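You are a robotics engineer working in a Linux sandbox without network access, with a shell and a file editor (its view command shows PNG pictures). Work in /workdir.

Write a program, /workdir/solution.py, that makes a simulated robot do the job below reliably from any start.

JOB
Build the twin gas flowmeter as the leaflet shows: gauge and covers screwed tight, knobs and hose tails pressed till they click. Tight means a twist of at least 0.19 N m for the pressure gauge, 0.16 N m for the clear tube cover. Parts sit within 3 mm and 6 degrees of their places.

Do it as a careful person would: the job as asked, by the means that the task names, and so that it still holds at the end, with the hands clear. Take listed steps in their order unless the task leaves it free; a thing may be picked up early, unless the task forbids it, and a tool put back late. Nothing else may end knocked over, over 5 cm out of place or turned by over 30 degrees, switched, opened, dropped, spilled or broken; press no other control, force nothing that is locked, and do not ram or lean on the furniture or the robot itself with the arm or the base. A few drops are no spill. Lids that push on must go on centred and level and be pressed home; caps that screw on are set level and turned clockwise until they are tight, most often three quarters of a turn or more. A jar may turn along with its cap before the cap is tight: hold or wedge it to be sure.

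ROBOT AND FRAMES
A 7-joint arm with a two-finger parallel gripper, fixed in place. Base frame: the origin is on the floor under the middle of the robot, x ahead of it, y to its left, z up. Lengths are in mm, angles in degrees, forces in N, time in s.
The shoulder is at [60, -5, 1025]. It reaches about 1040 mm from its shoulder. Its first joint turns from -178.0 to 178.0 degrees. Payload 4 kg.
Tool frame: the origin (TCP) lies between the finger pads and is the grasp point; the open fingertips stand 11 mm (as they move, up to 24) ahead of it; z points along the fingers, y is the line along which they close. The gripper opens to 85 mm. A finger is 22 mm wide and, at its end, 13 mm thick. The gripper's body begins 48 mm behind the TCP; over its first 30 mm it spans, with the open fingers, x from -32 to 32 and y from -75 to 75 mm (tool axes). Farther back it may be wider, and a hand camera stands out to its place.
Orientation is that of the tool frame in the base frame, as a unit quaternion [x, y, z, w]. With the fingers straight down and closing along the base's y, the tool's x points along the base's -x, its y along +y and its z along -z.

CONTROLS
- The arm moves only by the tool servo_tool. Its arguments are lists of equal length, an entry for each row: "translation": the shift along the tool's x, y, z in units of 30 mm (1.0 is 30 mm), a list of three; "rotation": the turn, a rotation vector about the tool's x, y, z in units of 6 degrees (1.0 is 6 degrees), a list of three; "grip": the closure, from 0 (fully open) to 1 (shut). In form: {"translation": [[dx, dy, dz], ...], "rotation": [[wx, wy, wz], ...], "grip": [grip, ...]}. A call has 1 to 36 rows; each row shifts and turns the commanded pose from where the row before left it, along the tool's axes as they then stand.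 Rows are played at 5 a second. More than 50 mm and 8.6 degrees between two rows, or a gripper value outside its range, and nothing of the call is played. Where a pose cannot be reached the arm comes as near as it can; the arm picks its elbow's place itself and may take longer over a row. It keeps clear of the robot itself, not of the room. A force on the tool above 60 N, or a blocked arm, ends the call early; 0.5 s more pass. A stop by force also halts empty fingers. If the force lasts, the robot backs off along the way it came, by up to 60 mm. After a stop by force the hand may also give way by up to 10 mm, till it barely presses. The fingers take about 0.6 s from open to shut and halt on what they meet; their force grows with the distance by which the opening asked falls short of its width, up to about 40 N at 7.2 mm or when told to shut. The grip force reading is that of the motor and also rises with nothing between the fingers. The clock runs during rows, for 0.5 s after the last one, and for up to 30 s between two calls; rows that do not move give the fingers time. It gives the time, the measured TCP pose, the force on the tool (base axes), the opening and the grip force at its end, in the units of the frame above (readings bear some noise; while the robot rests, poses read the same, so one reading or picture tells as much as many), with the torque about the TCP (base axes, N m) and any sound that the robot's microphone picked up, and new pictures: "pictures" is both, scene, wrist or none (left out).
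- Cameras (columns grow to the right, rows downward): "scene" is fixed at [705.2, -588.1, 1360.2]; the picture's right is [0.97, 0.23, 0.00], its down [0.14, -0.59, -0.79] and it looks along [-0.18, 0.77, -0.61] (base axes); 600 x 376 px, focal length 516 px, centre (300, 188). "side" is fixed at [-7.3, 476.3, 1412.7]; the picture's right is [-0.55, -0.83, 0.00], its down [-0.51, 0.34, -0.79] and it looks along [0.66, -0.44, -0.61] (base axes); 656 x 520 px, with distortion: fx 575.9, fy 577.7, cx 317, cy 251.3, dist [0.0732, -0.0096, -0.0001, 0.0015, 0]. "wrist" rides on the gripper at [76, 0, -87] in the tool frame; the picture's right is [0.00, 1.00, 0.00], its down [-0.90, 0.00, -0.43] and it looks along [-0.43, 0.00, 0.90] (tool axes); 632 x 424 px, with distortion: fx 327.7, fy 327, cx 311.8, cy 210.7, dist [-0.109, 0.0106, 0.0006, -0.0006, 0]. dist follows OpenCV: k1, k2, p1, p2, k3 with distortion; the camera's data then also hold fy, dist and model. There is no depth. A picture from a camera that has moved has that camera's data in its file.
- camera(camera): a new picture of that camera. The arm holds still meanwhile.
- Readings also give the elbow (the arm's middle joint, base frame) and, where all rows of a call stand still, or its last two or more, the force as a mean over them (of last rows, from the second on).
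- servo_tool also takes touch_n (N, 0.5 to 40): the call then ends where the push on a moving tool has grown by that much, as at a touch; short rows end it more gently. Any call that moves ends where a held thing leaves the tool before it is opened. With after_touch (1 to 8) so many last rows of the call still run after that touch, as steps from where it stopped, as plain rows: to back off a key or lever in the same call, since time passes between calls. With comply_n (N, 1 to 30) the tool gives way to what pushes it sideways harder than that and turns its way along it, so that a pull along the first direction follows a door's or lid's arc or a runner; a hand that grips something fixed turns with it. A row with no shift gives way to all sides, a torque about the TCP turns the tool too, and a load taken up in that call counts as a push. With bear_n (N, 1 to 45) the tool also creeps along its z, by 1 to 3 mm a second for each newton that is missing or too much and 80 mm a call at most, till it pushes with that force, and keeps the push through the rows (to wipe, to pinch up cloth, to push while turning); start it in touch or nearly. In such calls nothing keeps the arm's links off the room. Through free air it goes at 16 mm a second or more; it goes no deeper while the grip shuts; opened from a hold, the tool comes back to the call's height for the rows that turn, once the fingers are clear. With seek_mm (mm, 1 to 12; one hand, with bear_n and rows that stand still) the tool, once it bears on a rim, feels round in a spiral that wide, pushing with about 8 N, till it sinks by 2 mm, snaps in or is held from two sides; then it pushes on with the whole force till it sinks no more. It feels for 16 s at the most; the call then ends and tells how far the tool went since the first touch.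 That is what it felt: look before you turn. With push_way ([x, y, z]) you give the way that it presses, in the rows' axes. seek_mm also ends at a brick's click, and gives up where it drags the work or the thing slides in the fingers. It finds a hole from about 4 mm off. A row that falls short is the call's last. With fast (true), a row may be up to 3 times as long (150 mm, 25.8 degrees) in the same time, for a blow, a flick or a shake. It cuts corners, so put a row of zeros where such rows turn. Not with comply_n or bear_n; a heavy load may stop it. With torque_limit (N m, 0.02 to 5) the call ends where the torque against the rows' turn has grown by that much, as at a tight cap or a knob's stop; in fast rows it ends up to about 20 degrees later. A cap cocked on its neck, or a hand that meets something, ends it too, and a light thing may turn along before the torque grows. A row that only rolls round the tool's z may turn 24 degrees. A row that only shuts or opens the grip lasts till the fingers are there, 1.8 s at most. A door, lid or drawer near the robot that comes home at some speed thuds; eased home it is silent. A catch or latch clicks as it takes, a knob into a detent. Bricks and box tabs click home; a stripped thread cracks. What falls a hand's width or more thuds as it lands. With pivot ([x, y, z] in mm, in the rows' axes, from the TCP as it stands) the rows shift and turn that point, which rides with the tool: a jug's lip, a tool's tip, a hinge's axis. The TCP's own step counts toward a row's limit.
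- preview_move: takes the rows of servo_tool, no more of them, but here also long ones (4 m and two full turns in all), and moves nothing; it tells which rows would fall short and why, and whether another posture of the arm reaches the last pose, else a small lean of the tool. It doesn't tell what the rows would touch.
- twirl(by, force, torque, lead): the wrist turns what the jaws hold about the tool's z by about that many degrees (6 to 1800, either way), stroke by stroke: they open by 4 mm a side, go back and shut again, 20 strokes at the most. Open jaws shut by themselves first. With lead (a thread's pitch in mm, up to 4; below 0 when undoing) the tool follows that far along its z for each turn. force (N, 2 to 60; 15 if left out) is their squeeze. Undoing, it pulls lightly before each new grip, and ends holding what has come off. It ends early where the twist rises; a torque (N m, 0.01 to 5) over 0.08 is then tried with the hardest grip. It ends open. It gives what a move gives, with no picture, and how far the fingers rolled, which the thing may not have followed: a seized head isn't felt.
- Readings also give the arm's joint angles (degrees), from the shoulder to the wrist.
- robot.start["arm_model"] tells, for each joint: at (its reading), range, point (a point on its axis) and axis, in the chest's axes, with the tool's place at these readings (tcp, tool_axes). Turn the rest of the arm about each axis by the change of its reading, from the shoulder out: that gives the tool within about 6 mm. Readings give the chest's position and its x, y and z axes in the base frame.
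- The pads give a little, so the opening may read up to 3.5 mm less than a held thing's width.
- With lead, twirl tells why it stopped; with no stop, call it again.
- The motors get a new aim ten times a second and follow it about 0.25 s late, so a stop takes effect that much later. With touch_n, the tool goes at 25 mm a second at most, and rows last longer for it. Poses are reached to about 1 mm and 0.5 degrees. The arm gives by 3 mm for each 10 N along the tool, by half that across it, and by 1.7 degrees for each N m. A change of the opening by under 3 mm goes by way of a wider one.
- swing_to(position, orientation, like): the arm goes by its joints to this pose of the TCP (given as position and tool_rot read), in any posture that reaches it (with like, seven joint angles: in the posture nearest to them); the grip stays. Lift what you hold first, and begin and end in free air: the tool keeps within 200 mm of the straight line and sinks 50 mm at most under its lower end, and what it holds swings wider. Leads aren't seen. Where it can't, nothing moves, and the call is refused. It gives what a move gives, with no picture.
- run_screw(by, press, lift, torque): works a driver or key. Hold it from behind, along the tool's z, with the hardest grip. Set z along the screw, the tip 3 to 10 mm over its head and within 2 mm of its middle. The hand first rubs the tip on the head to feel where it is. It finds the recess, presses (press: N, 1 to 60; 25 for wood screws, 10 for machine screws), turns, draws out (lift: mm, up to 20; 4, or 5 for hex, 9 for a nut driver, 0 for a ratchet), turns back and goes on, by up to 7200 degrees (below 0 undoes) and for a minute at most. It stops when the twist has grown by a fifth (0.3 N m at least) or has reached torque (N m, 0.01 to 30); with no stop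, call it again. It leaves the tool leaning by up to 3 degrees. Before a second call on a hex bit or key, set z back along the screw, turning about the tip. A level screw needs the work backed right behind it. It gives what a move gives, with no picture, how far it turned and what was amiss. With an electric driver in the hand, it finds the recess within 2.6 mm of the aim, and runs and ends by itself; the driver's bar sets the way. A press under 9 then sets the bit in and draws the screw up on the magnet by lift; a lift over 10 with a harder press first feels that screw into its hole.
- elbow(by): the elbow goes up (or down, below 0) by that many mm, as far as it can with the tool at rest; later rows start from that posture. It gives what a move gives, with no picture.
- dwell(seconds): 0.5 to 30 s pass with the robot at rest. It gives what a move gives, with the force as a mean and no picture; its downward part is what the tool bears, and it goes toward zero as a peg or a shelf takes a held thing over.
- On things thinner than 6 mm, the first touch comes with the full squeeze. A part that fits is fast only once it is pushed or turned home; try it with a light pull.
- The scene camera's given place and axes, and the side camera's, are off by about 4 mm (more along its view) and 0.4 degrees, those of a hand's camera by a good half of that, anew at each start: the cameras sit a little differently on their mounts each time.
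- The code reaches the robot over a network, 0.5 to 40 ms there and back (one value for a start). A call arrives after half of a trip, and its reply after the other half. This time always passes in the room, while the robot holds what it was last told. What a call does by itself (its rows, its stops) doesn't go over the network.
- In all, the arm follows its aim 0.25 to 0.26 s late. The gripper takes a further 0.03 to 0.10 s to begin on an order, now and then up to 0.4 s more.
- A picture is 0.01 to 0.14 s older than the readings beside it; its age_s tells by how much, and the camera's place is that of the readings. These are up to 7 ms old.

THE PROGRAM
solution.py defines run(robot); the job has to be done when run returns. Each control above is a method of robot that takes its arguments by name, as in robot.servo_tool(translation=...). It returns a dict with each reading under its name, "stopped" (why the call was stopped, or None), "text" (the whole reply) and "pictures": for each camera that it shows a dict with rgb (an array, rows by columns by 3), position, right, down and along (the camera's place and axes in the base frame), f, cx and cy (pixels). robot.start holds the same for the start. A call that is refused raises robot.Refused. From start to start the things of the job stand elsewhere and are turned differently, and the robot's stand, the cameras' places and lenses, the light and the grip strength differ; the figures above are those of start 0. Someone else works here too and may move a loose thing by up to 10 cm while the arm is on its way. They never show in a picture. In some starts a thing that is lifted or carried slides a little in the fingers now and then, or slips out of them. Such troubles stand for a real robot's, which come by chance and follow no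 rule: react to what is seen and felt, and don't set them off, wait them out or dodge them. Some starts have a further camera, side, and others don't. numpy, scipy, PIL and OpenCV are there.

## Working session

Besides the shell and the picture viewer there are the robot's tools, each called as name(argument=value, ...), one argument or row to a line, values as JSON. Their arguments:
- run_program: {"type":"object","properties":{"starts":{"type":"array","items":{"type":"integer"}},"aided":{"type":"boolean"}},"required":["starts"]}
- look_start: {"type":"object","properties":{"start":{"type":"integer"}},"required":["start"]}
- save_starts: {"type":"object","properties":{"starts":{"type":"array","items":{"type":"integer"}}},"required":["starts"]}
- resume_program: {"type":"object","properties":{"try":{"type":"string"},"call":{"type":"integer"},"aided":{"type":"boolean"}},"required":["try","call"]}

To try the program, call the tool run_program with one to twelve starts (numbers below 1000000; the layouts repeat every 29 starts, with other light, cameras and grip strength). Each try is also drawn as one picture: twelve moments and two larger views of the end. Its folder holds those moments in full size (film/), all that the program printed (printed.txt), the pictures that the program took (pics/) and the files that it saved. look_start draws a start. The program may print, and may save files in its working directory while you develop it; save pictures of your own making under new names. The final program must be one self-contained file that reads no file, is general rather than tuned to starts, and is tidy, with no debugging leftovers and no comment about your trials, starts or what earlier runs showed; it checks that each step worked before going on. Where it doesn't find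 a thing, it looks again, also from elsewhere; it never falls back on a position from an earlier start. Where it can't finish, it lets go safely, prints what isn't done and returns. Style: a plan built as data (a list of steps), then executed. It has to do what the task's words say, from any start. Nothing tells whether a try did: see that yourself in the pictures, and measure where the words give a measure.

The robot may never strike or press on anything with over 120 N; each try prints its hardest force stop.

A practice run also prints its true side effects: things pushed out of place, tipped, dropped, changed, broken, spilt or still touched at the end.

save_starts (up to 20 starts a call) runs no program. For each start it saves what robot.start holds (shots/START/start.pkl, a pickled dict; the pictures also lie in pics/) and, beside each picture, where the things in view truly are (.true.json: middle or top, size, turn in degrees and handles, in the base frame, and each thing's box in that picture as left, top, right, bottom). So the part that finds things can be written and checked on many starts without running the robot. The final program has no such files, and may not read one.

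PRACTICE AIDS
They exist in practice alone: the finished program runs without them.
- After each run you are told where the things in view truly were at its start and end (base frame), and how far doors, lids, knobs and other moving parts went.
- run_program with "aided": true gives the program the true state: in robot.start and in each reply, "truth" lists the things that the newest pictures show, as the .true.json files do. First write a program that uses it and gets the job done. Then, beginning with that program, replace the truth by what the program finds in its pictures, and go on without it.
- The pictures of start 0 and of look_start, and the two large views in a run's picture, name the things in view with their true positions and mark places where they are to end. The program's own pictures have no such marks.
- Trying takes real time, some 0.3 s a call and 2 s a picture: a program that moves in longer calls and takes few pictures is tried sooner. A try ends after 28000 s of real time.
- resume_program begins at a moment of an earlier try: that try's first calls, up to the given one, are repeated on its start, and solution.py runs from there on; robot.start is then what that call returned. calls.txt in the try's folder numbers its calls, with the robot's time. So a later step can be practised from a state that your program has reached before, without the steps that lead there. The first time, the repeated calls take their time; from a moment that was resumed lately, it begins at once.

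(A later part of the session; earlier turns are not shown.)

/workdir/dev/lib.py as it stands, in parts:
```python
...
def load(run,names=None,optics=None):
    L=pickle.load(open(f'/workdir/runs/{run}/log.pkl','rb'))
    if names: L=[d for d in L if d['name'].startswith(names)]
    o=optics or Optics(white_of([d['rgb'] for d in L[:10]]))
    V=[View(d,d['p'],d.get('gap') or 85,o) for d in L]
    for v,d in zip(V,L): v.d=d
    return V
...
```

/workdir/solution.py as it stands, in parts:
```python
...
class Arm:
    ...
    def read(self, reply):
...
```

```bash
cd /workdir/dev; cat src/b_geom.py src/c_parts.py
```

```text
# ---------------------------------------------------------------- geometry

def sin(angle):
    return np.sin(np.radians(angle))


def cos(angle):
    return np.cos(np.radians(angle))


def norm(v):
    return np.linalg.norm(v, axis=-1)


def unit(v):
    return v / np.maximum(norm(v), 1e-9)[..., None]


def bearing(v):
    return np.degrees(np.arctan2(v[..., 1], v[..., 0]))


def heading(azimuth, elevation=0.0):
    return np.array([cos(azimuth) * cos(elevation), sin(azimuth) * cos(elevation), sin(elevation)])


def turn(axes, *angles):
    return Rotation.from_euler(axes, angles if len(angles) > 1 else angles[0], degrees=True).as_matrix()


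def spin(vector):
    return Rotation.from_rotvec(vector, degrees=True).as_matrix()


def spin_of(matrix):
    return Rotation.from_matrix(matrix).as_rotvec(degrees=True)


def wrapped(angle):
    return (angle + 180) % 360 - 180


def attitude(azimuth, tilt):
    """Tool axes with the camera on the side `azimuth` and the fingers leaning that way by `tilt`."""
    return turn("ZY", azimuth, -tilt) @ np.diag([1.0, -1.0, -1.0])


def azimuth_of(R):
    return bearing(R[:, 1]) + 90


def tool_up(tilt):
    """The room's up direction in the frame of a tool that leans by `tilt`."""
    return np.array([sin(tilt), 0.0, -cos(tilt)])


def lean_of(axis):
    """The tool's tilt at which an axis in its frame points straight up."""
    return np.degrees(np.arctan2(axis[0], -axis[2]))


@dataclass(frozen=True, eq=False)
class Pose:
    p: np.ndarray
    R: np.ndarray

    def shifted(self, by):
        return Pose(self.p + by, self.R)

    def raised(self, by):
        return self.shifted(by * UP)

    def turned(self, angle, centre):
        """This pose after a turn about the vertical through `centre`."""
        about = turn("z", angle)
        return Pose(centre + about @ (self.p - centre), about @ self.R)

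    def to_world(self, points):
        return np.asarray(points) @ self.R.T + self.p

    def to_local(self, points):
        return (np.asarray(points) - self.p) @ self.R


# ---------------------------------------------------------------- the robot's build

SHOULDER = np.array([60.0, 0.0, 1025.0])
UPPER_ARM, FOREARM, HAND_LENGTH = 420.8, 314.4, 309.5
REACH = 722.0
FULL_GAP = 85.0
PAD_HALF_WIDTH, PAD_LENGTH = 11.0, 37.0
CAMERA_AT = np.array([76.0, 0.0, -87.0])
CAMERA_AXES = np.array([[0.0, 1.0, 0.0], [-0.9022, 0.0, -0.4312], [-0.4312, 0.0, 0.9022]]).T
FLANGE = np.diag([-1.0, -1.0, 1.0])


def wrist_of(pose):
    return pose.p - HAND_LENGTH * pose.R[:, 2] - SHOULDER


def joints_for(pose):
    """Joint angles for a pose, with the elbow straight up."""
    wrist = wrist_of(pose)
    bend = (wrist @ wrist - UPPER_ARM ** 2 - FOREARM ** 2) / (2 * UPPER_ARM * FOREARM)
    q4 = np.degrees(np.arccos(np.clip(bend, -1, 1)))
    q2 = np.degrees(np.arctan2(norm(wrist[:2]), wrist[2])
                    - np.arctan2(FOREARM * sin(q4), UPPER_ARM + FOREARM * cos(q4)))
    q1 = bearing(wrist)
    m = turn("ZY", q1, q2 + q4).T @ pose.R @ FLANGE
    q5, q6, q7 = np.degrees([-np.arctan2(m[1, 2], m[0, 2]), np.arccos(np.clip(m[2, 2], -1, 1)),
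                             -np.arctan2(m[2, 1], -m[2, 0])])
    return np.array([q1, q2, 0.0, q4, q5, q6, q7])


def pose_for(q):
    forearm = turn("ZY", q[0], q[1] + q[3])
    R = forearm @ turn("ZYZ", -q[4], q[5], -q[6]) @ FLANGE
    upper = turn("ZY", q[0], q[1])[:, 2]
    return Pose(SHOULDER + UPPER_ARM * upper + FOREARM * forearm[:, 2] + HAND_LENGTH * R[:, 2], R)


def ease(pose):
    """Roughly how many degrees a pose is from the arm's limits and its straight wrist."""
    q = joints_for(pose)
    return min((REACH - norm(wrist_of(pose))) / 2, 138 - q[3], 140 - abs(q[4]), q[5] - 16, 110 - q[5],
               160 - abs(q[6]))


def within_reach(pose):
    """The pose, drawn in towards the shoulder if the arm is too short for it."""
    wrist = wrist_of(pose)
    excess = norm(wrist[:2]) - np.sqrt(max((REACH + 3) ** 2 - wrist[2] ** 2, 0.0))
    return pose.shifted(-max(excess, 0.0) * heading(bearing(wrist)))


def aloft(pose):
    """The pose, raised above everything on the table."""
    return within_reach(pose.raised(max(0.0, TABLE + 330 - pose.p[2])))


def fingertip(gap):
    """How far the fingertips stand ahead of the TCP."""
    return np.sqrt(57.0 ** 2 - (gap / 2 - 6.3) ** 2) - 33.0


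def box_surface(low, high, spacing):
    lines = [np.linspace(a, b, int(np.ceil((b - a) / spacing)) + 1) for a, b in zip(low, high)]
    grid = np.stack(np.meshgrid(*lines), -1).reshape(-1, 3)
    return grid[(np.isclose(grid, low) | np.isclose(grid, high)).any(1)]


def finger_boxes(gap):
    """Corners of the boxes round one finger and its links, on the +y side."""
    tip, inner = fingertip(gap), gap / 2
    joint = np.array([0, inner + 25.6, tip - 50])
    knuckle = np.array([0, 55 + gap / 10, -63 - gap / 3.6])
    link = [joint + (knuckle - joint) * share for share in (0.2, 0.45, 0.7, 0.95)]
    return [((-PAD_HALF_WIDTH, inner, tip - 38), (PAD_HALF_WIDTH, inner + 13, tip)),
            ((-20, inner, tip - 62), (20, inner + 31, tip - 38))] + [(at - (15, 9, 9), at + (15, 9, 9)) for at in link]


@lru_cache(None)
def hand_points(*gaps):
    """Points on the hand's surface in the tool frame, with the fingers at each of these gaps."""
    finger = np.vstack([box_surface(*box, step) for gap in gaps
                        for box, step in zip(finger_boxes(gap), (4, 9, 15, 15, 15, 15))])
    body = [((-35, -50, -78), (35, 50, -46)), ((-46, -54, -310), (46, 54, -78)),
            ((-61, -26, -125), (-35, 26, -68)), ((35, -32, -125), (103, 32, -72)),
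            ((35, -50, -175), (86, 50, -112))]
    return np.vstack([finger, finger * [1, -1, 1]] + [box_surface(*box, 18) for box in body])


# ---------------------------------------------------------------- the kit

TABLE = 740.0
TRAY_HALVES, TRAY_HEIGHT = (130.0, 135.0), 20.0
LEAFLET_HALF, LEAFLET_BORDER = 210.0, 9.0


@dataclass(frozen=True, eq=False)
class Kind:
    """A round part; heights count from its foot along its axis."""
    name: str
    body: tuple             # cylinders: radius, from, to
    rings: tuple            # further circles that show: radius, height
    colour: str
    mark: float             # height at which that colour shows best
    band: tuple             # the stretch that the pads may hold
    width: float            # gap of the fingers on it
    seat: tuple             # where its foot ends up, in the block's frame (mirrored in x for the twin)
    travel: float           # how far it slides or screws from first contact to its seat
    pad_floor: float        # the pads stay above this height, clear of the seat
    slants: tuple           # angles from upright at which it may lie when it has fallen
    clear: bool = False
    hollow: tuple = ()      # radius and height of an opening that tells its ends apart
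    sunk: float = 0.0       # how deep it stands in its hole in the tray
    twist: float = 0.0      # torque that counts as tight
    clicks: bool = False
    bleed: float = 0.0      # how much smaller it looks, since the bright table bleeds into its edge

    @property
    def looks(self):
        """Its cylinders as they appear in pictures."""
        return [(r - self.bleed, low + self.bleed, high - self.bleed) for r, low, high in self.body]

    @property
    def height(self):
        return self.body[-1][2]

    @property
    def radius(self):
        return max(r for r, _, _ in self.body)

    @property
    def bulk(self):
        """Its stoutest cylinder."""
        return max(self.body, key=lambda cylinder: cylinder[0] ** 2 * (cylinder[2] - cylinder[1]))

    @property
    def count(self):
        return 2 if self.seat[0] else 1


GAUGE = Kind("pressure gauge", ((8, 0, 12), (21, 12, 31)), ((19.3, 32),), "white", 32,
             (12, 30), 42, (0, 18, 47), 6.5, 13, (25, 49, 90, 125, 155, 180), twist=0.19)
KNOB = Kind("valve knob", ((10.6, 0, 18),), (), "green", 15,
            (0, 18), 22, (25, -27, 45), 11, 3, (90, 180), hollow=(3.5, 0), clicks=True)
TAIL = Kind("hose tail", ((5, 0, 12), (7.8, 12, 22), (4.4, 22, 41)), ((2.4, 41),), "brass", 20,
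            (23, 40), 10, (70, -27, 41), 10, 23, (70, 90, 110), clicks=True)
CUP = Kind("seal cup", ((11.4, 0, 19),), ((8.3, 19),), "red", 15,
           (0, 19), 23, (62, 18, 39), 9, 10, (90, 180), hollow=(8.3, 19))
TUBE = Kind("scale tube", ((8, 0, 18), (8, 18, 80)), ((8, 73),), "cyan", 50,
            (45, 80), 16, (62, 18, 43), 14.5, 56, (75, 90), clear=True, sunk=16)
FLOAT = Kind("float", ((4.9, 0, 17.8),), (), "red", 12,
             (0, 18), 10, (62, 18, 63), 60, 7.5, (90,), bleed=0.45)
STOPPER = Kind("stopper", ((5.4, 0, 8), (10.5, 8, 18.2), (8.8, 18.2, 19.7)), (), "white", 19,
               (8, 19), 21, (62, 18, 115), 8, 9, (53, 90, 180))
COVER = Kind("tube cover", ((19.5, 0, 12.5), (18, 12.5, 97), (18.2, 97, 100.3), (16, 100.3, 103)), (), "dark", 101,
             (65, 103), 36, (62, 18, 39.3), 5.8, 78, (77, 90, 103), clear=True, twist=0.16)
KINDS = (GAUGE, KNOB, TAIL, CUP, TUBE, FLOAT, STOPPER, COVER)

# The block, in its own frame on the table: slabs (half length, half width, top) and posts (x, y, radius, top).
BLOCK_SLABS = ((110.2, 60.1, 11.2), (90.0, 44.9, 37.8))
BLOCK_POSTS = ((0, 18, 9, 54), (0, 58, 12, 34)) + tuple(
    (side * x, y, r, top) for side in (1, -1)
    for x, y, r, top in ((62, 18, 15, 48), (70, -27, 9, 51), (25, -27, 8.5, 45), (25, -27, 3, 56)))
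# Its circles: x, y, radius, height, and +1 for an outer rim or -1 for a hole.
BLOCK_RINGS = tuple((side * x, y, r, z, way) for side in (1, -1) for x, y, r, z, way in (
    (62, 18, 14.2, 48.7, 1), (62, 18, 1.8, 39, -1), (70, -27, 8.7, 51.1, 1), (70, -27, 5.2, 51.1, -1)))


@dataclass(eq=False)
class Part:
    kind: Kind
    pose: Pose              # origin at the foot, z along the axis
    side: int = 0           # the side of the block on which it is fitted; 0 while it is loose

    @property
    def axis(self):
        return self.pose.R[:, 2]

    @property
    def middle(self):
        return self.at(self.kind.height / 2)

    @property
    def upright(self):
        return self.axis[2] > 0.99

    @property
    def slanting(self):
        """Whether it lies or leans, being neither upright nor upside down."""
        return abs(self.axis[2]) <= 0.99

    @property
    def bottom(self):
        return self.pose.p[2] - lift_of(self.kind, self.axis)

    def at(self, height):
        return self.pose.p + height * self.axis

    def flipped(self):
        return Part(self.kind, Pose(self.at(self.kind.height), frame_along(-self.axis)))

    def carried(self, hand):
        """This part, posed in the tool frame, as it is in the room."""
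        return Part(self.kind, Pose(hand.to_world(self.pose.p), hand.R @ self.pose.R))

    def gripped(self, hand):
        """This part in the tool frame, once the fingers have centred and squared it."""
        axis = hand.R.T @ self.axis
        axis = unit(axis * ([0, 1, 0] if abs(axis[1]) > 0.7 else [1, 0, 1]))
        middle = hand.to_local(self.middle) * [1, 0, 1]
        return Part(self.kind, Pose(middle - self.kind.height / 2 * axis, frame_along(axis)))

    def surface(self):
        return self.pose.to_world(np.vstack([circle(r, z * UP, 6)[0] for r, low, high in self.kind.body
                                             for z in np.linspace(low, high, 5)]))


def slant_of(axis):
    return np.degrees(np.arccos(np.clip(axis[2], -1, 1)))


def frame_along(axis):
    return turn("ZY", bearing(axis), slant_of(axis))


def lift_of(kind, axis):
    """How high the middle of a part's foot is above the part's lowest point."""
    return max(r * norm(axis[:2]) - z * axis[2] for r, low, high in kind.body for z in (low, high))


def resting(kind, axis, xy, ground, height):
    """Pose of a part that rests on the ground with its axis at `height` over `xy`."""
    return Pose(np.array([*(xy - height * axis[:2]), ground + lift_of(kind, axis)]), frame_along(axis))
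```

```bash
cd /workdir; cat > /tmp/unused.py <<'EOF'
import ast,collections,builtins
src=open('/workdir/solution.py').read(); t=ast.parse(src)
used=collections.Counter(); defs=[]
for n in ast.walk(t):
    if isinstance(n,ast.Name) and isinstance(n.ctx,ast.Load): used[n.id]+=1
    elif isinstance(n,ast.Attribute) and isinstance(n.ctx,ast.Load): used[n.attr]+=1
for n in ast.walk(t):
    if isinstance(n,(ast.FunctionDef,ast.ClassDef)): defs.append(n.name)
    elif isinstance(n,(ast.Import,ast.ImportFrom)): defs+= [a.asname or a.name for a in n.names]
    elif isinstance(n,ast.Name) and isinstance(n.ctx,ast.Store): defs.append(n.id)
    elif isinstance(n,ast.Attribute) and isinstance(n.ctx,ast.Store): defs.append(n.attr)
    elif isinstance(n,ast.arg): defs.append(n.arg)
print('unused',sorted({d for d in defs if not used[d]}))
print('undefined',sorted({n.id for n in ast.walk(t) if isinstance(n,ast.Name) and isinstance(n.ctx,ast.Load) and n.id not in defs and not hasattr(builtins,n.id)}))
for f in ast.walk(t):
    if isinstance(f,ast.FunctionDef):
        L={n.id for n in ast.walk(f) if isinstance(n,ast.Name) and isinstance(n.ctx,ast.Load)}
        S={n.id for n in ast.walk(f) if isinstance(n,ast.Name) and isinstance(n.ctx,ast.Store)}|{a.arg for a in f.args.args}
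        if S-L-{'_','self'}: print(f.name,S-L-{'_','self'})
EOF
python /tmp/unused.py; md5sum solution.py; cp solution.py dev/final_v1.py
```

```text
unused ['_', '__init__', '_eye']
undefined ['setback']
tray_outline {'_eye'}
leaflet_outline {'_eye'}
fb4b13fb97c3b211c6c56b6ad5f25af0  solution.py
```

run_program(
  starts=[236,237,238,239,240,241,242,243,244,245],
  aided=false,
)

```text
start 236: the program ran to its end; ended at 1329 s after 770 calls; force stops 0; side effects: none; picture: runs/029_start236/film.png
truly, at the start (base frame, mm): gas block middle [656.0, 30.0, 768.0], turned -30.0 degrees; rubber seal cup middle [455.0, 480.0, 769.0], turned -21.0 degrees; scale tube middle [516.0, 448.0, 784.0], turned -45.0 degrees; red float middle [513.0, 132.0, 749.0], turned -46.0 degrees; white tube stopper middle [366.0, 224.0, 750.0], turned 133.0 degrees; rubber seal cup middle [450.0, 250.0, 769.0], turned -121.0 degrees; scale tube middle [561.0, 403.0, 784.0], turned -45.0 degrees; red float middle [532.0, 200.0, 749.0], turned -19.0 degrees; white tube stopper middle [418.0, 202.0, 750.0], turned -38.0 degrees; pressure gauge middle [407.0, 294.0, 776.0], turned -45.0 degrees; clear tube cover middle [475.0, 332.0, 811.0], turned -6.0 degrees; green valve knob middle [341.0, 394.0, 769.0], turned 53.0 degrees; brass hose tail middle [466.0, 116.0, 760.0], turned 102.0 degrees; clear tube cover middle [572.0, 347.0, 811.0], turned 26.0 degrees; green valve knob middle [441.0, 424.0, 769.0], turned -108.0 degrees; brass hose tail middle [495.0, 575.0, 760.0], turned 160.0 degrees
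truly, at the end (base frame, mm): gas block middle [656.0, 30.0, 768.0], turned -30.0 degrees; rubber seal cup middle [716.0, 11.0, 788.0], turned -64.0 degrees; scale tube middle [610.0, 74.0, 823.0], turned -83.0 degrees; red float middle [609.0, 74.0, 812.0], turned -47.0 degrees; white tube stopper middle [610.0, 74.0, 865.0], turned 105.0 degrees; rubber seal cup middle [610.0, 73.0, 788.0], turned -145.0 degrees; scale tube middle [716.0, 11.0, 823.0], turned -113.0 degrees; red float middle [716.0, 11.0, 812.0], turned -1.0 degrees; white tube stopper middle [716.0, 10.0, 865.0], turned -89.0 degrees; pressure gauge middle [663.0, 42.0, 803.0], turned -76.0 degrees; clear tube cover middle [610.0, 73.0, 831.0], turned -33.0 degrees; green valve knob middle [619.0, 15.0, 794.0], turned -19.0 degrees; brass hose tail middle [580.0, 38.0, 802.0], turned 91.0 degrees; clear tube cover middle [717.0, 11.0, 831.0], turned -7.0 degrees; green valve knob middle [662.0, -10.0, 794.0], turned 153.0 degrees; brass hose tail middle [701.0, -32.0, 802.0], turned 104.0 degrees
The flowmeter is built.

start 237: the program ran to its end; ended at 1458 s after 805 calls; force stops 0; side effects: none; picture: runs/029_start237/film.png
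truly, at the start (base frame, mm): gas block middle [708.0, 44.0, 768.0], turned 3.0 degrees; rubber seal cup middle [521.0, 376.0, 769.0], turned 14.0 degrees; scale tube middle [551.0, 342.0, 784.0], turned -45.0 degrees; red float middle [335.0, 180.0, 749.0], turned 167.0 degrees; white tube stopper middle [458.0, 58.0, 750.0], turned 104.0 degrees; rubber seal cup middle [351.0, 264.0, 769.0], turned -174.0 degrees; scale tube middle [597.0, 297.0, 784.0], turned -45.0 degrees; red float middle [458.0, 109.0, 749.0], turned 44.0 degrees; white tube stopper middle [430.0, 64.0, 750.0], turned -18.0 degrees; pressure gauge middle [442.0, 187.0, 776.0], turned -45.0 degrees; clear tube cover middle [457.0, 356.0, 811.0], turned -153.0 degrees; green valve knob middle [434.0, 269.0, 769.0], turned -166.0 degrees; brass hose tail middle [388.0, 117.0, 760.0], turned 88.0 degrees; clear tube cover middle [558.0, 187.0, 811.0], turned 147.0 degrees; green valve knob middle [522.0, 129.0, 769.0], turned 81.0 degrees; brass hose tail middle [298.0, 296.0, 760.0], turned -48.0 degrees
truly, at the end (base frame, mm): gas block middle [708.0, 44.0, 768.0], turned 3.0 degrees; rubber seal cup middle [769.0, 61.0, 788.0], turned -140.0 degrees; scale tube middle [645.0, 53.0, 823.0], turned -75.0 degrees; red float middle [769.0, 60.0, 812.0], turned 16.0 degrees; white tube stopper middle [769.0, 61.0, 865.0], turned -48.0 degrees; rubber seal cup middle [645.0, 54.0, 788.0], turned 152.0 degrees; scale tube middle [769.0, 61.0, 823.0], turned -69.0 degrees; red float middle [646.0, 54.0, 812.0], turned -9.0 degrees; white tube stopper middle [645.0, 53.0, 865.0], turned -8.0 degrees; pressure gauge middle [708.0, 57.0, 803.0], turned -61.0 degrees; clear tube cover middle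 [769.0, 61.0, 831.0], turned -155.0 degrees; green valve knob middle [735.0, 14.0, 794.0], turned 140.0 degrees; brass hose tail middle [640.0, 9.0, 802.0], turned 70.0 degrees; clear tube cover middle [646.0, 54.0, 831.0], turned 138.0 degrees; green valve knob middle [685.0, 11.0, 794.0], turned 47.0 degrees; brass hose tail middle [780.0, 16.0, 802.0], turned 142.0 degrees
The flowmeter is built.

start 238: the program ran to its end; ended at 1323 s after 744 calls; force stops 0; side effects: none; picture: runs/029_start238/film.png
truly, at the start (base frame, mm): gas block middle [718.0, 37.0, 768.0], turned -176.0 degrees; rubber seal cup middle [520.0, 147.0, 769.0], turned 132.0 degrees; scale tube middle [554.0, 393.0, 784.0], turned -44.0 degrees; red float middle [602.0, 130.0, 749.0], turned -141.0 degrees; white tube stopper middle [459.0, 142.0, 750.0], turned 140.0 degrees; rubber seal cup middle [622.0, 264.0, 769.0], turned -157.0 degrees; scale tube middle [600.0, 348.0, 784.0], turned -44.0 degrees; red float middle [389.0, 168.0, 749.0], turned 8.0 degrees; white tube stopper middle [651.0, 398.0, 750.0], turned -154.0 degrees; pressure gauge middle [448.0, 235.0, 776.0], turned -44.0 degrees; clear tube cover middle [522.0, 434.0, 811.0], turned -150.0 degrees; green valve knob middle [508.0, 222.0, 769.0], turned 137.0 degrees; brass hose tail middle [351.0, 205.0, 760.0], turned -117.0 degrees; clear tube cover middle [544.0, 308.0, 811.0], turned 137.0 degrees; green valve knob middle [553.0, 248.0, 769.0], turned -137.0 degrees; brass hose tail middle [741.0, 229.0, 760.0], turned -26.0 degrees
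truly, at the end (base frame, mm): gas block middle [718.0, 37.0, 768.0], turned -176.0 degrees; rubber seal cup middle [657.0, 19.0, 788.0], turned 104.0 degrees; scale tube middle [657.0, 19.0, 823.0], turned -6.0 degrees; red float middle [781.0, 29.0, 812.0], turned -107.0 degrees; white tube stopper middle [657.0, 19.0, 865.0], turned -129.0 degrees; rubber seal cup middle [781.0, 28.0, 788.0], turned 119.0 degrees; scale tube middle [781.0, 28.0, 823.0], turned -73.0 degrees; red float middle [656.0, 19.0, 812.0], turned -2.0 degrees; white tube stopper middle [781.0, 29.0, 865.0], turned 174.0 degrees; pressure gauge middle [719.0, 24.0, 803.0], turned -67.0 degrees; clear tube cover middle [781.0, 29.0, 831.0], turned -156.0 degrees; green valve knob middle [691.0, 67.0, 794.0], turned 86.0 degrees; brass hose tail middle [646.0, 63.0, 802.0], turned -146.0 degrees; clear tube cover middle [657.0, 19.0, 831.0], turned 114.0 degrees; green valve knob middle [741.0, 71.0, 794.0], turned 178.0 degrees; brass hose tail middle [786.0, 74.0, 802.0], turned -39.0 degrees
The flowmeter is built.

start 239: the program ran to its end; ended at 2038 s after 1034 calls; force stops 0; side effects: none; picture: runs/029_start239/film.png
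truly, at the start (base frame, mm): gas block middle [827.0, 148.0, 768.0], turned 16.0 degrees; rubber seal cup middle [631.0, 390.0, 769.0], turned -57.0 degrees; scale tube middle [551.0, 484.0, 784.0], turned -45.0 degrees; red float middle [429.0, 542.0, 749.0], turned 126.0 degrees; white tube stopper middle [525.0, 592.0, 750.0], turned -48.0 degrees; rubber seal cup middle [509.0, 260.0, 769.0], turned -79.0 degrees; scale tube middle [597.0, 439.0, 784.0], turned -45.0 degrees; red float middle [610.0, 270.0, 749.0], turned 103.0 degrees; white tube stopper middle [373.0, 260.0, 750.0], turned 66.0 degrees; pressure gauge middle [442.0, 329.0, 776.0], turned -45.0 degrees; clear tube cover middle [420.0, 436.0, 811.0], turned 17.0 degrees; green valve knob middle [479.0, 540.0, 769.0], turned -58.0 degrees; brass hose tail middle [444.0, 198.0, 760.0], turned 73.0 degrees; clear tube cover middle [514.0, 394.0, 811.0], turned 178.0 degrees; green valve knob middle [564.0, 345.0, 769.0], turned 64.0 degrees; brass hose tail middle [340.0, 477.0, 760.0], turned -140.0 degrees
truly, at the end (base frame, mm): gas block middle [827.0, 148.0, 768.0], turned 16.0 degrees; rubber seal cup middle [883.0, 178.0, 788.0], turned -128.0 degrees; scale tube middle [764.0, 144.0, 823.0], turned -78.0 degrees; red float middle [883.0, 178.0, 812.0], turned 9.0 degrees; white tube stopper middle [883.0, 178.0, 865.0], turned -118.0 degrees; rubber seal cup middle [763.0, 144.0, 788.0], turned -37.0 degrees; scale tube middle [883.0, 178.0, 823.0], turned -142.0 degrees; red float middle [764.0, 143.0, 812.0], turned 156.0 degrees; white tube stopper middle [764.0, 144.0, 865.0], turned 140.0 degrees; pressure gauge middle [823.0, 161.0, 803.0], turned -161.0 degrees; clear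 tube cover middle [763.0, 143.0, 831.0], turned -32.0 degrees; green valve knob middle [859.0, 124.0, 794.0], turned -151.0 degrees; brass hose tail middle [768.0, 98.0, 802.0], turned -37.0 degrees; clear tube cover middle [882.0, 178.0, 831.0], turned -164.0 degrees; green valve knob middle [811.0, 110.0, 794.0], turned 18.0 degrees; brass hose tail middle [903.0, 137.0, 802.0], turned -140.0 degrees
put the stopper on the right tube: the fingers did not close on the stopper
The flowmeter is built.

start 240: the program ran to its end; ended at 1021 s after 664 calls; force stops 0; side effects: none; picture: runs/029_start240/film.png
truly, at the start (base frame, mm): gas block middle [650.0, 44.0, 768.0], turned -122.0 degrees; rubber seal cup middle [363.0, 451.0, 769.0], turned 25.0 degrees; scale tube middle [453.0, 446.0, 784.0], turned -48.0 degrees; red float middle [462.0, 188.0, 749.0], turned 126.0 degrees; white tube stopper middle [251.0, 479.0, 750.0], turned 68.0 degrees; rubber seal cup middle [401.0, 254.0, 769.0], turned -29.0 degrees; scale tube middle [496.0, 399.0, 784.0], turned -48.0 degrees; red float middle [644.0, 227.0, 749.0], turned -7.0 degrees; white tube stopper middle [582.0, 442.0, 750.0], turned -164.0 degrees; pressure gauge middle [336.0, 297.0, 776.0], turned -48.0 degrees; clear tube cover middle [405.0, 494.0, 811.0], turned -48.0 degrees; green valve knob middle [272.0, 404.0, 769.0], turned -73.0 degrees; brass hose tail middle [206.0, 312.0, 760.0], turned 147.0 degrees; clear tube cover middle [492.0, 306.0, 811.0], turned 150.0 degrees; green valve knob middle [313.0, 373.0, 769.0], turned -138.0 degrees; brass hose tail middle [727.0, 248.0, 760.0], turned 123.0 degrees
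truly, at the end (base frame, mm): gas block middle [650.0, 44.0, 768.0], turned -122.0 degrees; rubber seal cup middle [695.0, 89.0, 789.0], turned -8.0 degrees; scale tube middle [453.0, 446.0, 784.0], turned -48.0 degrees; red float middle [462.0, 188.0, 749.0], turned 126.0 degrees; white tube stopper middle [251.0, 479.0, 750.0], turned 68.0 degrees; rubber seal cup middle [627.0, -16.0, 793.0], turned -79.0 degrees; scale tube middle [496.0, 399.0, 784.0], turned -48.0 degrees; red float middle [644.0, 227.0, 749.0], turned -7.0 degrees; white tube stopper middle [582.0, 442.0, 750.0], turned -164.0 degrees; pressure gauge middle [662.0, 37.0, 803.0], turned -60.0 degrees; clear tube cover middle [405.0, 494.0, 811.0], turned -48.0 degrees; green valve knob middle [610.0, 40.0, 794.0], turned -131.0 degrees; brass hose tail middle [586.0, 2.0, 802.0], turned 79.0 degrees; clear tube cover middle [492.0, 306.0, 811.0], turned 150.0 degrees; green valve knob middle [637.0, 82.0, 794.0], turned 146.0 degrees; brass hose tail middle [661.0, 120.0, 802.0], turned 114.0 degrees
seat the right seal cup: the seal cup does not sit in its place
seat the right seal cup: the seal cup does not sit in its place
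seat the right seal cup: the seal cup is no longer where it was
seat the right seal cup: the seal cup is no longer where it was
seat the right seal cup: the seal cup is no longer where it was
seat the right seal cup: the seal cup is no longer where it was
seat the right seal cup: the seal cup is no longer where it was
Not done: seat the right seal cup; stand the left scale tube in its cup; stand the right scale tube in its cup; drop the left float into its tube; drop the right float into its tube; put the stopper on the left tube; put the stopper on the right tube; screw the left tube cover tight; screw the right tube cover tight

start 241: the program ran to its end; ended at 1964 s after 973 calls; force stops 0; side effects: none; picture: runs/029_start241/film.png
truly, at the start (base frame, mm): gas block middle [808.0, 169.0, 768.0], turned -116.0 degrees; rubber seal cup middle [558.0, 289.0, 769.0], turned 126.0 degrees; scale tube middle [599.0, 445.0, 784.0], turned -47.0 degrees; red float middle [711.0, 314.0, 749.0], turned -8.0 degrees; white tube stopper middle [763.0, 388.0, 750.0], turned -73.0 degrees; rubber seal cup middle [556.0, 376.0, 769.0], turned 154.0 degrees; scale tube middle [642.0, 398.0, 784.0], turned -47.0 degrees; red float middle [321.0, 300.0, 749.0], turned -123.0 degrees; white tube stopper middle [512.0, 160.0, 750.0], turned -11.0 degrees; pressure gauge middle [483.0, 295.0, 776.0], turned -47.0 degrees; clear tube cover middle [514.0, 442.0, 811.0], turned -154.0 degrees; green valve knob middle [406.0, 369.0, 769.0], turned -47.0 degrees; brass hose tail middle [330.0, 434.0, 760.0], turned -101.0 degrees; clear tube cover middle [611.0, 337.0, 811.0], turned 23.0 degrees; green valve knob middle [551.0, 212.0, 769.0],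 turned -47.0 degrees; brass hose tail middle [697.0, 58.0, 760.0], turned -6.0 degrees
truly, at the end (base frame, mm): gas block middle [808.0, 169.0, 768.0], turned -116.0 degrees; rubber seal cup middle [793.0, 107.0, 788.0], turned 59.0 degrees; scale tube middle [793.0, 107.0, 823.0], turned -64.0 degrees; red float middle [848.0, 219.0, 812.0], turned 128.0 degrees; white tube stopper middle [848.0, 218.0, 865.0], turned -57.0 degrees; rubber seal cup middle [848.0, 219.0, 788.0], turned 67.0 degrees; scale tube middle [847.0, 218.0, 823.0], turned -12.0 degrees; red float middle [793.0, 107.0, 812.0], turned -43.0 degrees; white tube stopper middle [793.0, 107.0, 865.0], turned 98.0 degrees; pressure gauge middle [820.0, 163.0, 803.0], turned 7.0 degrees; clear tube cover middle [848.0, 218.0, 831.0], turned -163.0 degrees; green valve knob middle [791.0, 205.0, 794.0], turned -169.0 degrees; brass hose tail middle [811.0, 245.0, 802.0], turned 144.0 degrees; clear tube cover middle [793.0, 107.0, 831.0], turned 47.0 degrees; green valve knob middle [769.0, 160.0, 794.0], turned -13.0 degrees; brass hose tail middle [749.0, 120.0, 802.0], turned -2.0 degrees
press the left valve knob till it clicks: the fingers did not close on the valve knob
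The flowmeter is built.

start 242: the program ran to its end; ended at 1520 s after 781 calls; force stops 0; side effects: none; picture: runs/029_start242/film.png
truly, at the start (base frame, mm): gas block middle [742.0, 99.0, 768.0], turned -132.0 degrees; rubber seal cup middle [641.0, 330.0, 769.0], turned -25.0 degrees; scale tube middle [538.0, 415.0, 784.0], turned -41.0 degrees; red float middle [560.0, 175.0, 749.0], turned -42.0 degrees; white tube stopper middle [723.0, 238.0, 750.0], turned 40.0 degrees; rubber seal cup middle [410.0, 331.0, 769.0], turned 110.0 degrees; scale tube middle [586.0, 373.0, 784.0], turned -41.0 degrees; red float middle [298.0, 298.0, 749.0], turned -53.0 degrees; white tube stopper middle [645.0, 154.0, 750.0], turned 45.0 degrees; pressure gauge middle [439.0, 253.0, 776.0], turned -41.0 degrees; clear tube cover middle [418.0, 402.0, 811.0], turned 118.0 degrees; green valve knob middle [466.0, 201.0, 769.0], turned 58.0 degrees; brass hose tail middle [490.0, 80.0, 760.0], turned 164.0 degrees; clear tube cover middle [511.0, 253.0, 811.0], turned -44.0 degrees; green valve knob middle [575.0, 250.0, 769.0], turned -126.0 degrees; brass hose tail middle [569.0, 524.0, 760.0], turned -103.0 degrees
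truly, at the end (base frame, mm): gas block middle [742.0, 99.0, 768.0], turned -132.0 degrees; rubber seal cup middle [794.0, 135.0, 788.0], turned -10.0 degrees; scale tube middle [710.0, 44.0, 823.0], turned -79.0 degrees; red float middle [794.0, 135.0, 812.0], turned 98.0 degrees; white tube stopper middle [794.0, 135.0, 865.0], turned 30.0 degrees; rubber seal cup middle [710.0, 44.0, 788.0], turned 54.0 degrees; scale tube middle [794.0, 135.0, 823.0], turned -66.0 degrees; red float middle [711.0, 44.0, 812.0], turned -88.0 degrees; white tube stopper middle [710.0, 43.0, 865.0], turned 35.0 degrees; pressure gauge middle [752.0, 90.0, 803.0], turned -29.0 degrees; clear tube cover middle [794.0, 135.0, 831.0], turned 129.0 degrees; green valve knob middle [702.0, 101.0, 794.0], turned -4.0 degrees; brass hose tail middle [672.0, 68.0, 802.0], turned 160.0 degrees; clear tube cover middle [711.0, 44.0, 831.0], turned -66.0 degrees; green valve knob middle [736.0, 138.0, 794.0], turned 40.0 degrees; brass hose tail middle [766.0, 172.0, 802.0], turned -135.0 degrees
The flowmeter is built.

start 243: the program ran to its end; ended at 1321 s after 765 calls; force stops 0; side effects: none; picture: runs/029_start243/film.png
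truly, at the start (base frame, mm): gas block middle [660.0, 60.0, 768.0], turned 9.0 degrees; rubber seal cup middle [302.0, 360.0, 769.0], turned 122.0 degrees; scale tube middle [454.0, 461.0, 784.0], turned -45.0 degrees; red float middle [508.0, 256.0, 749.0], turned 58.0 degrees; white tube stopper middle [445.0, 539.0, 750.0], turned 5.0 degrees; rubber seal cup middle [339.0, 388.0, 769.0], turned -61.0 degrees; scale tube middle [499.0, 416.0, 784.0], turned -45.0 degrees; red float middle [349.0, 583.0, 749.0], turned -98.0 degrees; white tube stopper middle [658.0, 293.0, 750.0], turned -11.0 degrees; pressure gauge middle [345.0, 305.0, 776.0], turned -45.0 degrees; clear tube cover middle [362.0, 482.0, 811.0], turned 56.0 degrees; green valve knob middle [420.0, 426.0, 769.0], turned 149.0 degrees; brass hose tail middle [227.0, 280.0, 760.0], turned 81.0 degrees; clear tube cover middle [525.0, 341.0, 811.0], turned -145.0 degrees; green valve knob middle [415.0, 294.0, 769.0], turned 109.0 degrees; brass hose tail middle [744.0, 258.0, 760.0], turned -34.0 degrees
truly, at the end (base frame, mm): gas block middle [660.0, 61.0, 768.0], turned 9.0 degrees; rubber seal cup middle [597.0, 64.0, 788.0], turned 73.0 degrees; scale tube middle [597.0, 64.0, 823.0], turned -88.0 degrees; red float middle [597.0, 63.0, 812.0], turned 57.0 degrees; white tube stopper middle [597.0, 64.0, 865.0], turned -28.0 degrees; rubber seal cup middle [720.0, 83.0, 788.0], turned -97.0 degrees; scale tube middle [720.0, 83.0, 823.0], turned -97.0 degrees; red float middle [720.0, 83.0, 812.0], turned -163.0 degrees; white tube stopper middle [720.0, 84.0, 865.0], turned -28.0 degrees; pressure gauge middle [658.0, 74.0, 803.0], turned -78.0 degrees; clear tube cover middle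 [597.0, 64.0, 831.0], turned 9.0 degrees; green valve knob middle [690.0, 33.0, 794.0], turned 37.0 degrees; brass hose tail middle [596.0, 19.0, 802.0], turned 22.0 degrees; clear tube cover middle [719.0, 83.0, 831.0], turned -169.0 degrees; green valve knob middle [640.0, 26.0, 794.0], turned 87.0 degrees; brass hose tail middle [734.0, 40.0, 802.0], turned -50.0 degrees
drop the left float into its tube: the fingers did not close on the float
The flowmeter is built.

start 244: the program ran to its end; ended at 1432 s after 749 calls; force stops 0; side effects: none; picture: runs/029_start244/film.png
truly, at the start (base frame, mm): gas block middle [736.0, -71.0, 768.0], turned -68.0 degrees; rubber seal cup middle [492.0, 83.0, 769.0], turned 92.0 degrees; scale tube middle [559.0, 303.0, 784.0], turned -42.0 degrees; red float middle [545.0, 15.0, 749.0], turned -72.0 degrees; white tube stopper middle [814.0, 118.0, 750.0], turned -80.0 degrees; rubber seal cup middle [561.0, 74.0, 769.0], turned -34.0 degrees; scale tube middle [606.0, 260.0, 784.0], turned -42.0 degrees; red float middle [540.0, 446.0, 749.0], turned -50.0 degrees; white tube stopper middle [781.0, 225.0, 750.0], turned -144.0 degrees; pressure gauge middle [456.0, 143.0, 776.0], turned -42.0 degrees; clear tube cover middle [488.0, 282.0, 811.0], turned 61.0 degrees; green valve knob middle [382.0, 251.0, 769.0], turned -48.0 degrees; brass hose tail middle [827.0, 199.0, 760.0], turned 137.0 degrees; clear tube cover middle [578.0, 192.0, 811.0], turned -123.0 degrees; green valve knob middle [521.0, 131.0, 769.0], turned -101.0 degrees; brass hose tail middle [510.0, -7.0, 760.0], turned -139.0 degrees
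truly, at the end (base frame, mm): gas block middle [736.0, -71.0, 768.0], turned -69.0 degrees; rubber seal cup middle [771.0, -123.0, 788.0], turned -19.0 degrees; scale tube middle [771.0, -123.0, 823.0], turned -84.0 degrees; red float middle [771.0, -124.0, 812.0], turned -3.0 degrees; white tube stopper middle [771.0, -123.0, 865.0], turned -99.0 degrees; rubber seal cup middle [726.0, -8.0, 788.0], turned -44.0 degrees; scale tube middle [726.0, -8.0, 823.0], turned -69.0 degrees; red float middle [725.0, -8.0, 812.0], turned -105.0 degrees; white tube stopper middle [726.0, -8.0, 865.0], turned -163.0 degrees; pressure gauge middle [749.0, -66.0, 803.0], turned -164.0 degrees; clear tube cover middle [772.0, -123.0, 831.0], turned -40.0 degrees; green valve knob middle [716.0, -105.0, 794.0], turned -91.0 degrees; brass hose tail middle [681.0, -17.0, 802.0], turned 171.0 degrees; clear tube cover middle [726.0, -8.0, 831.0], turned -141.0 degrees; green valve knob middle [698.0, -59.0, 794.0], turned 163.0 degrees; brass hose tail middle [733.0, -147.0, 802.0], turned 119.0 degrees
The flowmeter is built.

start 245: the program ran to its end; ended at 1740 s after 896 calls; force stops 0; side effects: none; picture: runs/029_start245/film.png
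truly, at the start (base frame, mm): gas block middle [782.0, 125.0, 768.0], turned -40.0 degrees; rubber seal cup middle [510.0, 390.0, 769.0], turned 6.0 degrees; scale tube middle [551.0, 413.0, 784.0], turned -45.0 degrees; red float middle [558.0, 134.0, 749.0], turned -84.0 degrees; white tube stopper middle [460.0, 150.0, 750.0], turned -62.0 degrees; rubber seal cup middle [522.0, 226.0, 769.0], turned -109.0 degrees; scale tube middle [597.0, 368.0, 784.0], turned -45.0 degrees; red float middle [585.0, 43.0, 749.0], turned 177.0 degrees; white tube stopper middle [315.0, 362.0, 750.0], turned -11.0 degrees; pressure gauge middle [442.0, 258.0, 776.0], turned -45.0 degrees; clear tube cover middle [501.0, 459.0, 811.0], turned -45.0 degrees; green valve knob middle [460.0, 424.0, 769.0], turned 158.0 degrees; brass hose tail middle [629.0, 419.0, 760.0], turned 49.0 degrees; clear tube cover middle [596.0, 281.0, 811.0], turned -166.0 degrees; green valve knob middle [515.0, 283.0, 769.0], turned -118.0 degrees; brass hose tail middle [648.0, 92.0, 760.0], turned 0.0 degrees
truly, at the end (base frame, mm): gas block middle [782.0, 125.0, 768.0], turned -40.0 degrees; rubber seal cup middle [743.0, 175.0, 788.0], turned -50.0 degrees; scale tube middle [744.0, 175.0, 823.0], turned -130.0 degrees; red float middle [744.0, 175.0, 812.0], turned -22.0 degrees; white tube stopper middle [838.0, 96.0, 865.0], turned 11.0 degrees; rubber seal cup middle [838.0, 96.0, 788.0], turned -97.0 degrees; scale tube middle [838.0, 96.0, 823.0], turned -27.0 degrees; red float middle [837.0, 96.0, 812.0], turned -120.0 degrees; white tube stopper middle [744.0, 175.0, 865.0], turned 50.0 degrees; pressure gauge middle [791.0, 136.0, 803.0], turned 14.0 degrees; clear tube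 cover middle [838.0, 96.0, 831.0], turned -63.0 degrees; green valve knob middle [781.0, 85.0, 794.0], turned 164.0 degrees; brass hose tail middle [708.0, 146.0, 802.0], turned 26.0 degrees; clear tube cover middle [743.0, 175.0, 831.0], turned -174.0 degrees; green valve knob middle [743.0, 117.0, 794.0], turned -125.0 degrees; brass hose tail middle [816.0, 56.0, 802.0], turned 41.0 degrees
put the stopper on the right tube: the stopper is no longer where it was
The flowmeter is built.
```

```bash
cd /workdir/runs/029_start240; ls; ls pics | wc -l; ls pics | sed -n '60,140p' | tr '\n' ' '; awk '{print $1,$2,$4}' calls.txt | sed -n '330,480p' | tr '\n' ';'; cat printed.txt | head -20
```

```text
calls.txt
film
film.png
pics
printed.txt
solution.py
280
193_wrist.png 196_wrist.json 196_wrist.png 221_wrist.json 221_wrist.png 224_wrist.json 224_wrist.png 230_wrist.json 230_wrist.png 255_wrist.json 255_wrist.png 258_wrist.json 258_wrist.png 261_wrist.json 261_wrist.png 285_wrist.json 285_wrist.png 288_wrist.json 288_wrist.png 293_wrist.json 293_wrist.png 317_wrist.json 317_wrist.png 320_wrist.json 320_wrist.png 324_wrist.json 324_wrist.png 350_wrist.json 350_wrist.png 353_wrist.json 353_wrist.png 358_wrist.json 358_wrist.png 404_wrist.json 404_wrist.png 407_wrist.json 407_wrist.png 417_wrist.json 417_wrist.png 419_wrist.json 419_wrist.png 421_wrist.json 421_wrist.png 423_wrist.json 423_wrist.png 425_wrist.json 425_wrist.png 427_wrist.json 427_wrist.png 429_wrist.json 429_wrist.png 431_wrist.json 431_wrist.png 433_wrist.json 433_wrist.png 435_wrist.json 435_wrist.png 438_wrist.json 438_wrist.png 443_wrist.json 443_wrist.png 446_wrist.json 446_wrist.png 449_wrist.json 449_wrist.png 452_wrist.json 452_wrist.png 490_wrist.json 490_wrist.png 493_wrist.json 493_wrist.png 503_wrist.json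 503_wrist.png 505_wrist.json 505_wrist.png 507_wrist.json 507_wrist.png 509_wrist.json 509_wrist.png 511_wrist.json 511_wrist.png 330 552.3 servo_tool;331 553.4 servo_tool;332 554.3 servo_tool;333 555.0 servo_tool;334 555.7 servo_tool;335 557.2 servo_tool;336 559.8 servo_tool;337 561.7 servo_tool;338 562.4 servo_tool;339 563.3 servo_tool;340 564.3 servo_tool;341 565.0 servo_tool;342 566.5 servo_tool;343 568.9 servo_tool;344 570.9 servo_tool;345 571.8 servo_tool;346 572.7 servo_tool;347 573.6 servo_tool;348 574.5 servo_tool;349 575.9 servo_tool;350 578.2 servo_tool;351 580.1 servo_tool;352 580.8 servo_tool;353 581.7 servo_tool;354 582.6 servo_tool;355 583.4 servo_tool;356 585.5 servo_tool;357 587.5 servo_tool;358 588.9 servo_tool;359 590.2 servo_tool;360 592.3 servo_tool;361 593.0 servo_tool;362 593.0 camera;363 595.8 servo_tool;364 596.5 servo_tool;365 596.5 camera;366 597.8 servo_tool;367 600.4 servo_tool;368 601.8 servo_tool;369 602.7 servo_tool;370 603.4 servo_tool;371 604.1 servo_tool;372 613.1 swing_to;373 614.0 servo_tool;374 614.0 camera;375 615.9 servo_tool;376 615.9 camera;377 617.8 servo_tool;378 617.8 camera;379 619.8 servo_tool;380 619.8 camera;381 621.7 servo_tool;382 621.7 camera;383 623.6 servo_tool;384 623.6 camera;385 625.5 servo_tool;386 625.5 camera;387 630.5 servo_tool;388 630.5 camera;389 633.2 servo_tool;390 633.2 camera;391 635.9 servo_tool;392 635.9 camera;393 640.2 servo_tool;394 641.0 servo_tool;395 641.0 camera;396 643.7 servo_tool;397 644.8 elbow;398 645.5 servo_tool;399 645.5 camera;400 649.3 servo_tool;401 650.0 servo_tool;402 650.0 camera;403 653.2 servo_tool;404 653.9 servo_tool;405 653.9 camera;406 657.1 servo_tool;407 657.8 servo_tool;408 657.8 camera;409 659.1 servo_tool;410 659.8 servo_tool;411 662.1 servo_tool;412 663.6 servo_tool;413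 664.6 servo_tool;414 665.3 servo_tool;415 666.6 servo_tool;416 667.8 servo_tool;417 669.6 servo_tool;418 671.5 servo_tool;419 672.4 servo_tool;420 673.3 servo_tool;421 674.2 servo_tool;422 674.9 servo_tool;423 676.2 servo_tool;424 678.4 servo_tool;425 680.3 servo_tool;426 681.2 servo_tool;427 681.9 servo_tool;428 682.9 servo_tool;429 683.6 servo_tool;430 684.8 servo_tool;431 687.3 servo_tool;432 689.2 servo_tool;433 690.1 servo_tool;434 691.0 servo_tool;435 691.7 servo_tool;436 692.7 servo_tool;437 694.0 servo_tool;438 696.2 servo_tool;439 697.5 servo_tool;440 699.7 servo_tool;441 701.0 servo_tool;442 702.3 servo_tool;443 704.5 servo_tool;444 705.2 servo_tool;445 705.2 camera;446 708.0 servo_tool;447 708.7 servo_tool;448 708.7 camera;449 709.9 servo_tool;450 712.4 servo_tool;451 713.8 servo_tool;452 714.5 servo_tool;453 715.4 servo_tool;454 716.1 servo_tool;455 725.1 swing_to;456 726.0 servo_tool;457 726.0 camera;458 727.9 servo_tool;459 728.0 camera;460 729.9 servo_tool;461 729.9 camera;462 731.8 servo_tool;463 731.8 camera;464 733.7 servo_tool;465 733.7 camera;466 735.6 servo_tool;467 735.6 camera;468 737.6 servo_tool;469 737.6 camera;470 742.5 servo_tool;471 742.5 camera;472 745.2 servo_tool;473 745.2 camera;474 748.0 servo_tool;475 748.0 camera;476 752.4 servo_tool;477 753.1 servo_tool;478 753.1 camera;479 755.9 servo_tool;480 757.0 elbow;seat the right seal cup: the seal cup does not sit in its place
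seat the right seal cup: the seal cup does not sit in its place
seat the right seal cup: the seal cup is no longer where it was
seat the right seal cup: the seal cup is no longer where it was
seat the right seal cup: the seal cup is no longer where it was
seat the right seal cup: the seal cup is no longer where it was
seat the right seal cup: the seal cup is no longer where it was
Not done: seat the right seal cup; stand the left scale tube in its cup; stand the right scale tube in its cup; drop the left float into its tube; drop the right float into its tube; put the stopper on the left tube; put the stopper on the right tube; screw the left tube cover tight; screw the right tube cover tight
```

View /workdir/runs/029_start240/film.png

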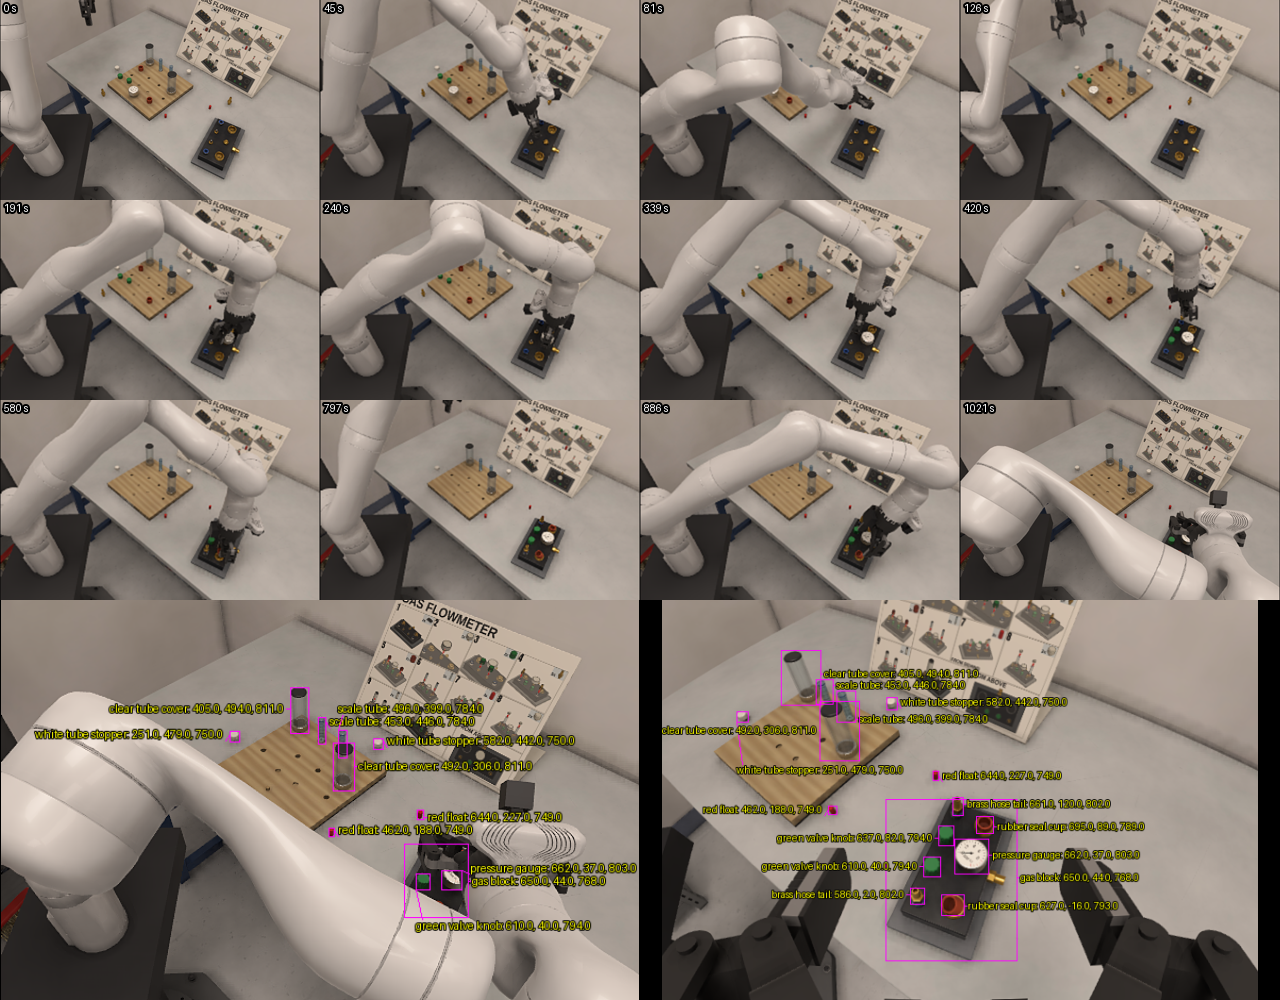

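```bash
cd /workdir/runs/029_start240; cat pics/404_wrist.json | head -c 700; echo; cat > /tmp/c2.py <<'EOF'
import json,sys,numpy as np,cv2
run=sys.argv[1]; out=[]
for n,P in eval(sys.argv[2]):
    d=json.load(open(f'/workdir/runs/{run}/pics/{n:03d}_wrist.json')); im=cv2.imread(f'/workdir/runs/{run}/pics/{n:03d}_wrist.png')
    v=np.array(P,float)-np.array(d['position']); z=v@d['along']; x=d['cx']+d['f']*(v@d['right'])/z; y=d['cy']+d['f']*(v@d['down'])/z
    h=45*d['f']/z; k=300/(2*h)
    c=cv2.warpAffine(im,np.array([[k,0,150-k*x],[0,k,150-k*y]]),(300,300),flags=cv2.INTER_CUBIC); cv2.putText(c,str(n),(5,20),0,.6,(0,255,255),2); out.append(c)
out+=[0*out[0]]*(-len(out)%4)
cv2.imwrite('/workdir/v/a.png',np.vstack([np.hstack(out[i:i+4]) for i in range(0,len(out),4)]))
EOF
python /tmp/c2.py 029_start240 "[(350,(695,89,790)),(353,(695,89,790)),(324,(401,254,769)),(358,(363,451,769))]+[(n,(628,-16,792)) for n in (404,407,443,446,449,452,490,493)]"; awk '{print $1,$2,$4}' calls.txt | sed -n '284,331p' | tr '\n' ';'
```

```text
{"position": [734.3, -20.0, 921.3], "right": [-0.0298, -0.9996, 0.0029], "down": [-0.6999, 0.023, 0.7138], "along": [-0.7136, 0.0194, -0.7003], "f": 327.7, "cx": 311.8, "cy": 210.7, "fy": 327.0, "dist": [-0.109, 0.0106, 0.0006, -0.0006, 0], "model": "radial", "age_s": 0.035}
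284 488.9 servo_tool;285 490.2 servo_tool;286 490.2 camera;287 491.8 servo_tool;288 492.5 servo_tool;289 494.8 servo_tool;290 495.9 servo_tool;291 496.9 servo_tool;292 497.6 servo_tool;293 498.9 servo_tool;294 500.0 servo_tool;295 501.4 servo_tool;296 506.1 servo_tool;297 506.8 servo_tool;298 507.9 servo_tool;299 509.0 servo_tool;300 509.8 servo_tool;301 510.5 servo_tool;302 511.2 servo_tool;303 513.8 servo_tool;304 516.1 servo_tool;305 517.4 servo_tool;306 518.8 servo_tool;307 519.5 servo_tool;308 522.4 servo_tool;309 523.1 servo_tool;310 523.1 camera;311 525.9 servo_tool;312 526.6 servo_tool;313 526.6 camera;314 527.9 servo_tool;315 533.6 servo_tool;316 534.4 servo_tool;317 535.5 servo_tool;318 535.5 camera;319 536.9 servo_tool;320 537.7 servo_tool;321 540.0 servo_tool;322 541.3 servo_tool;323 542.2 servo_tool;324 542.9 servo_tool;325 544.4 servo_tool;326 545.5 servo_tool;327 546.7 servo_tool;328 550.5 servo_tool;329 551.3 servo_tool;330 552.3 servo_tool;331 553.4 servo_tool;
```

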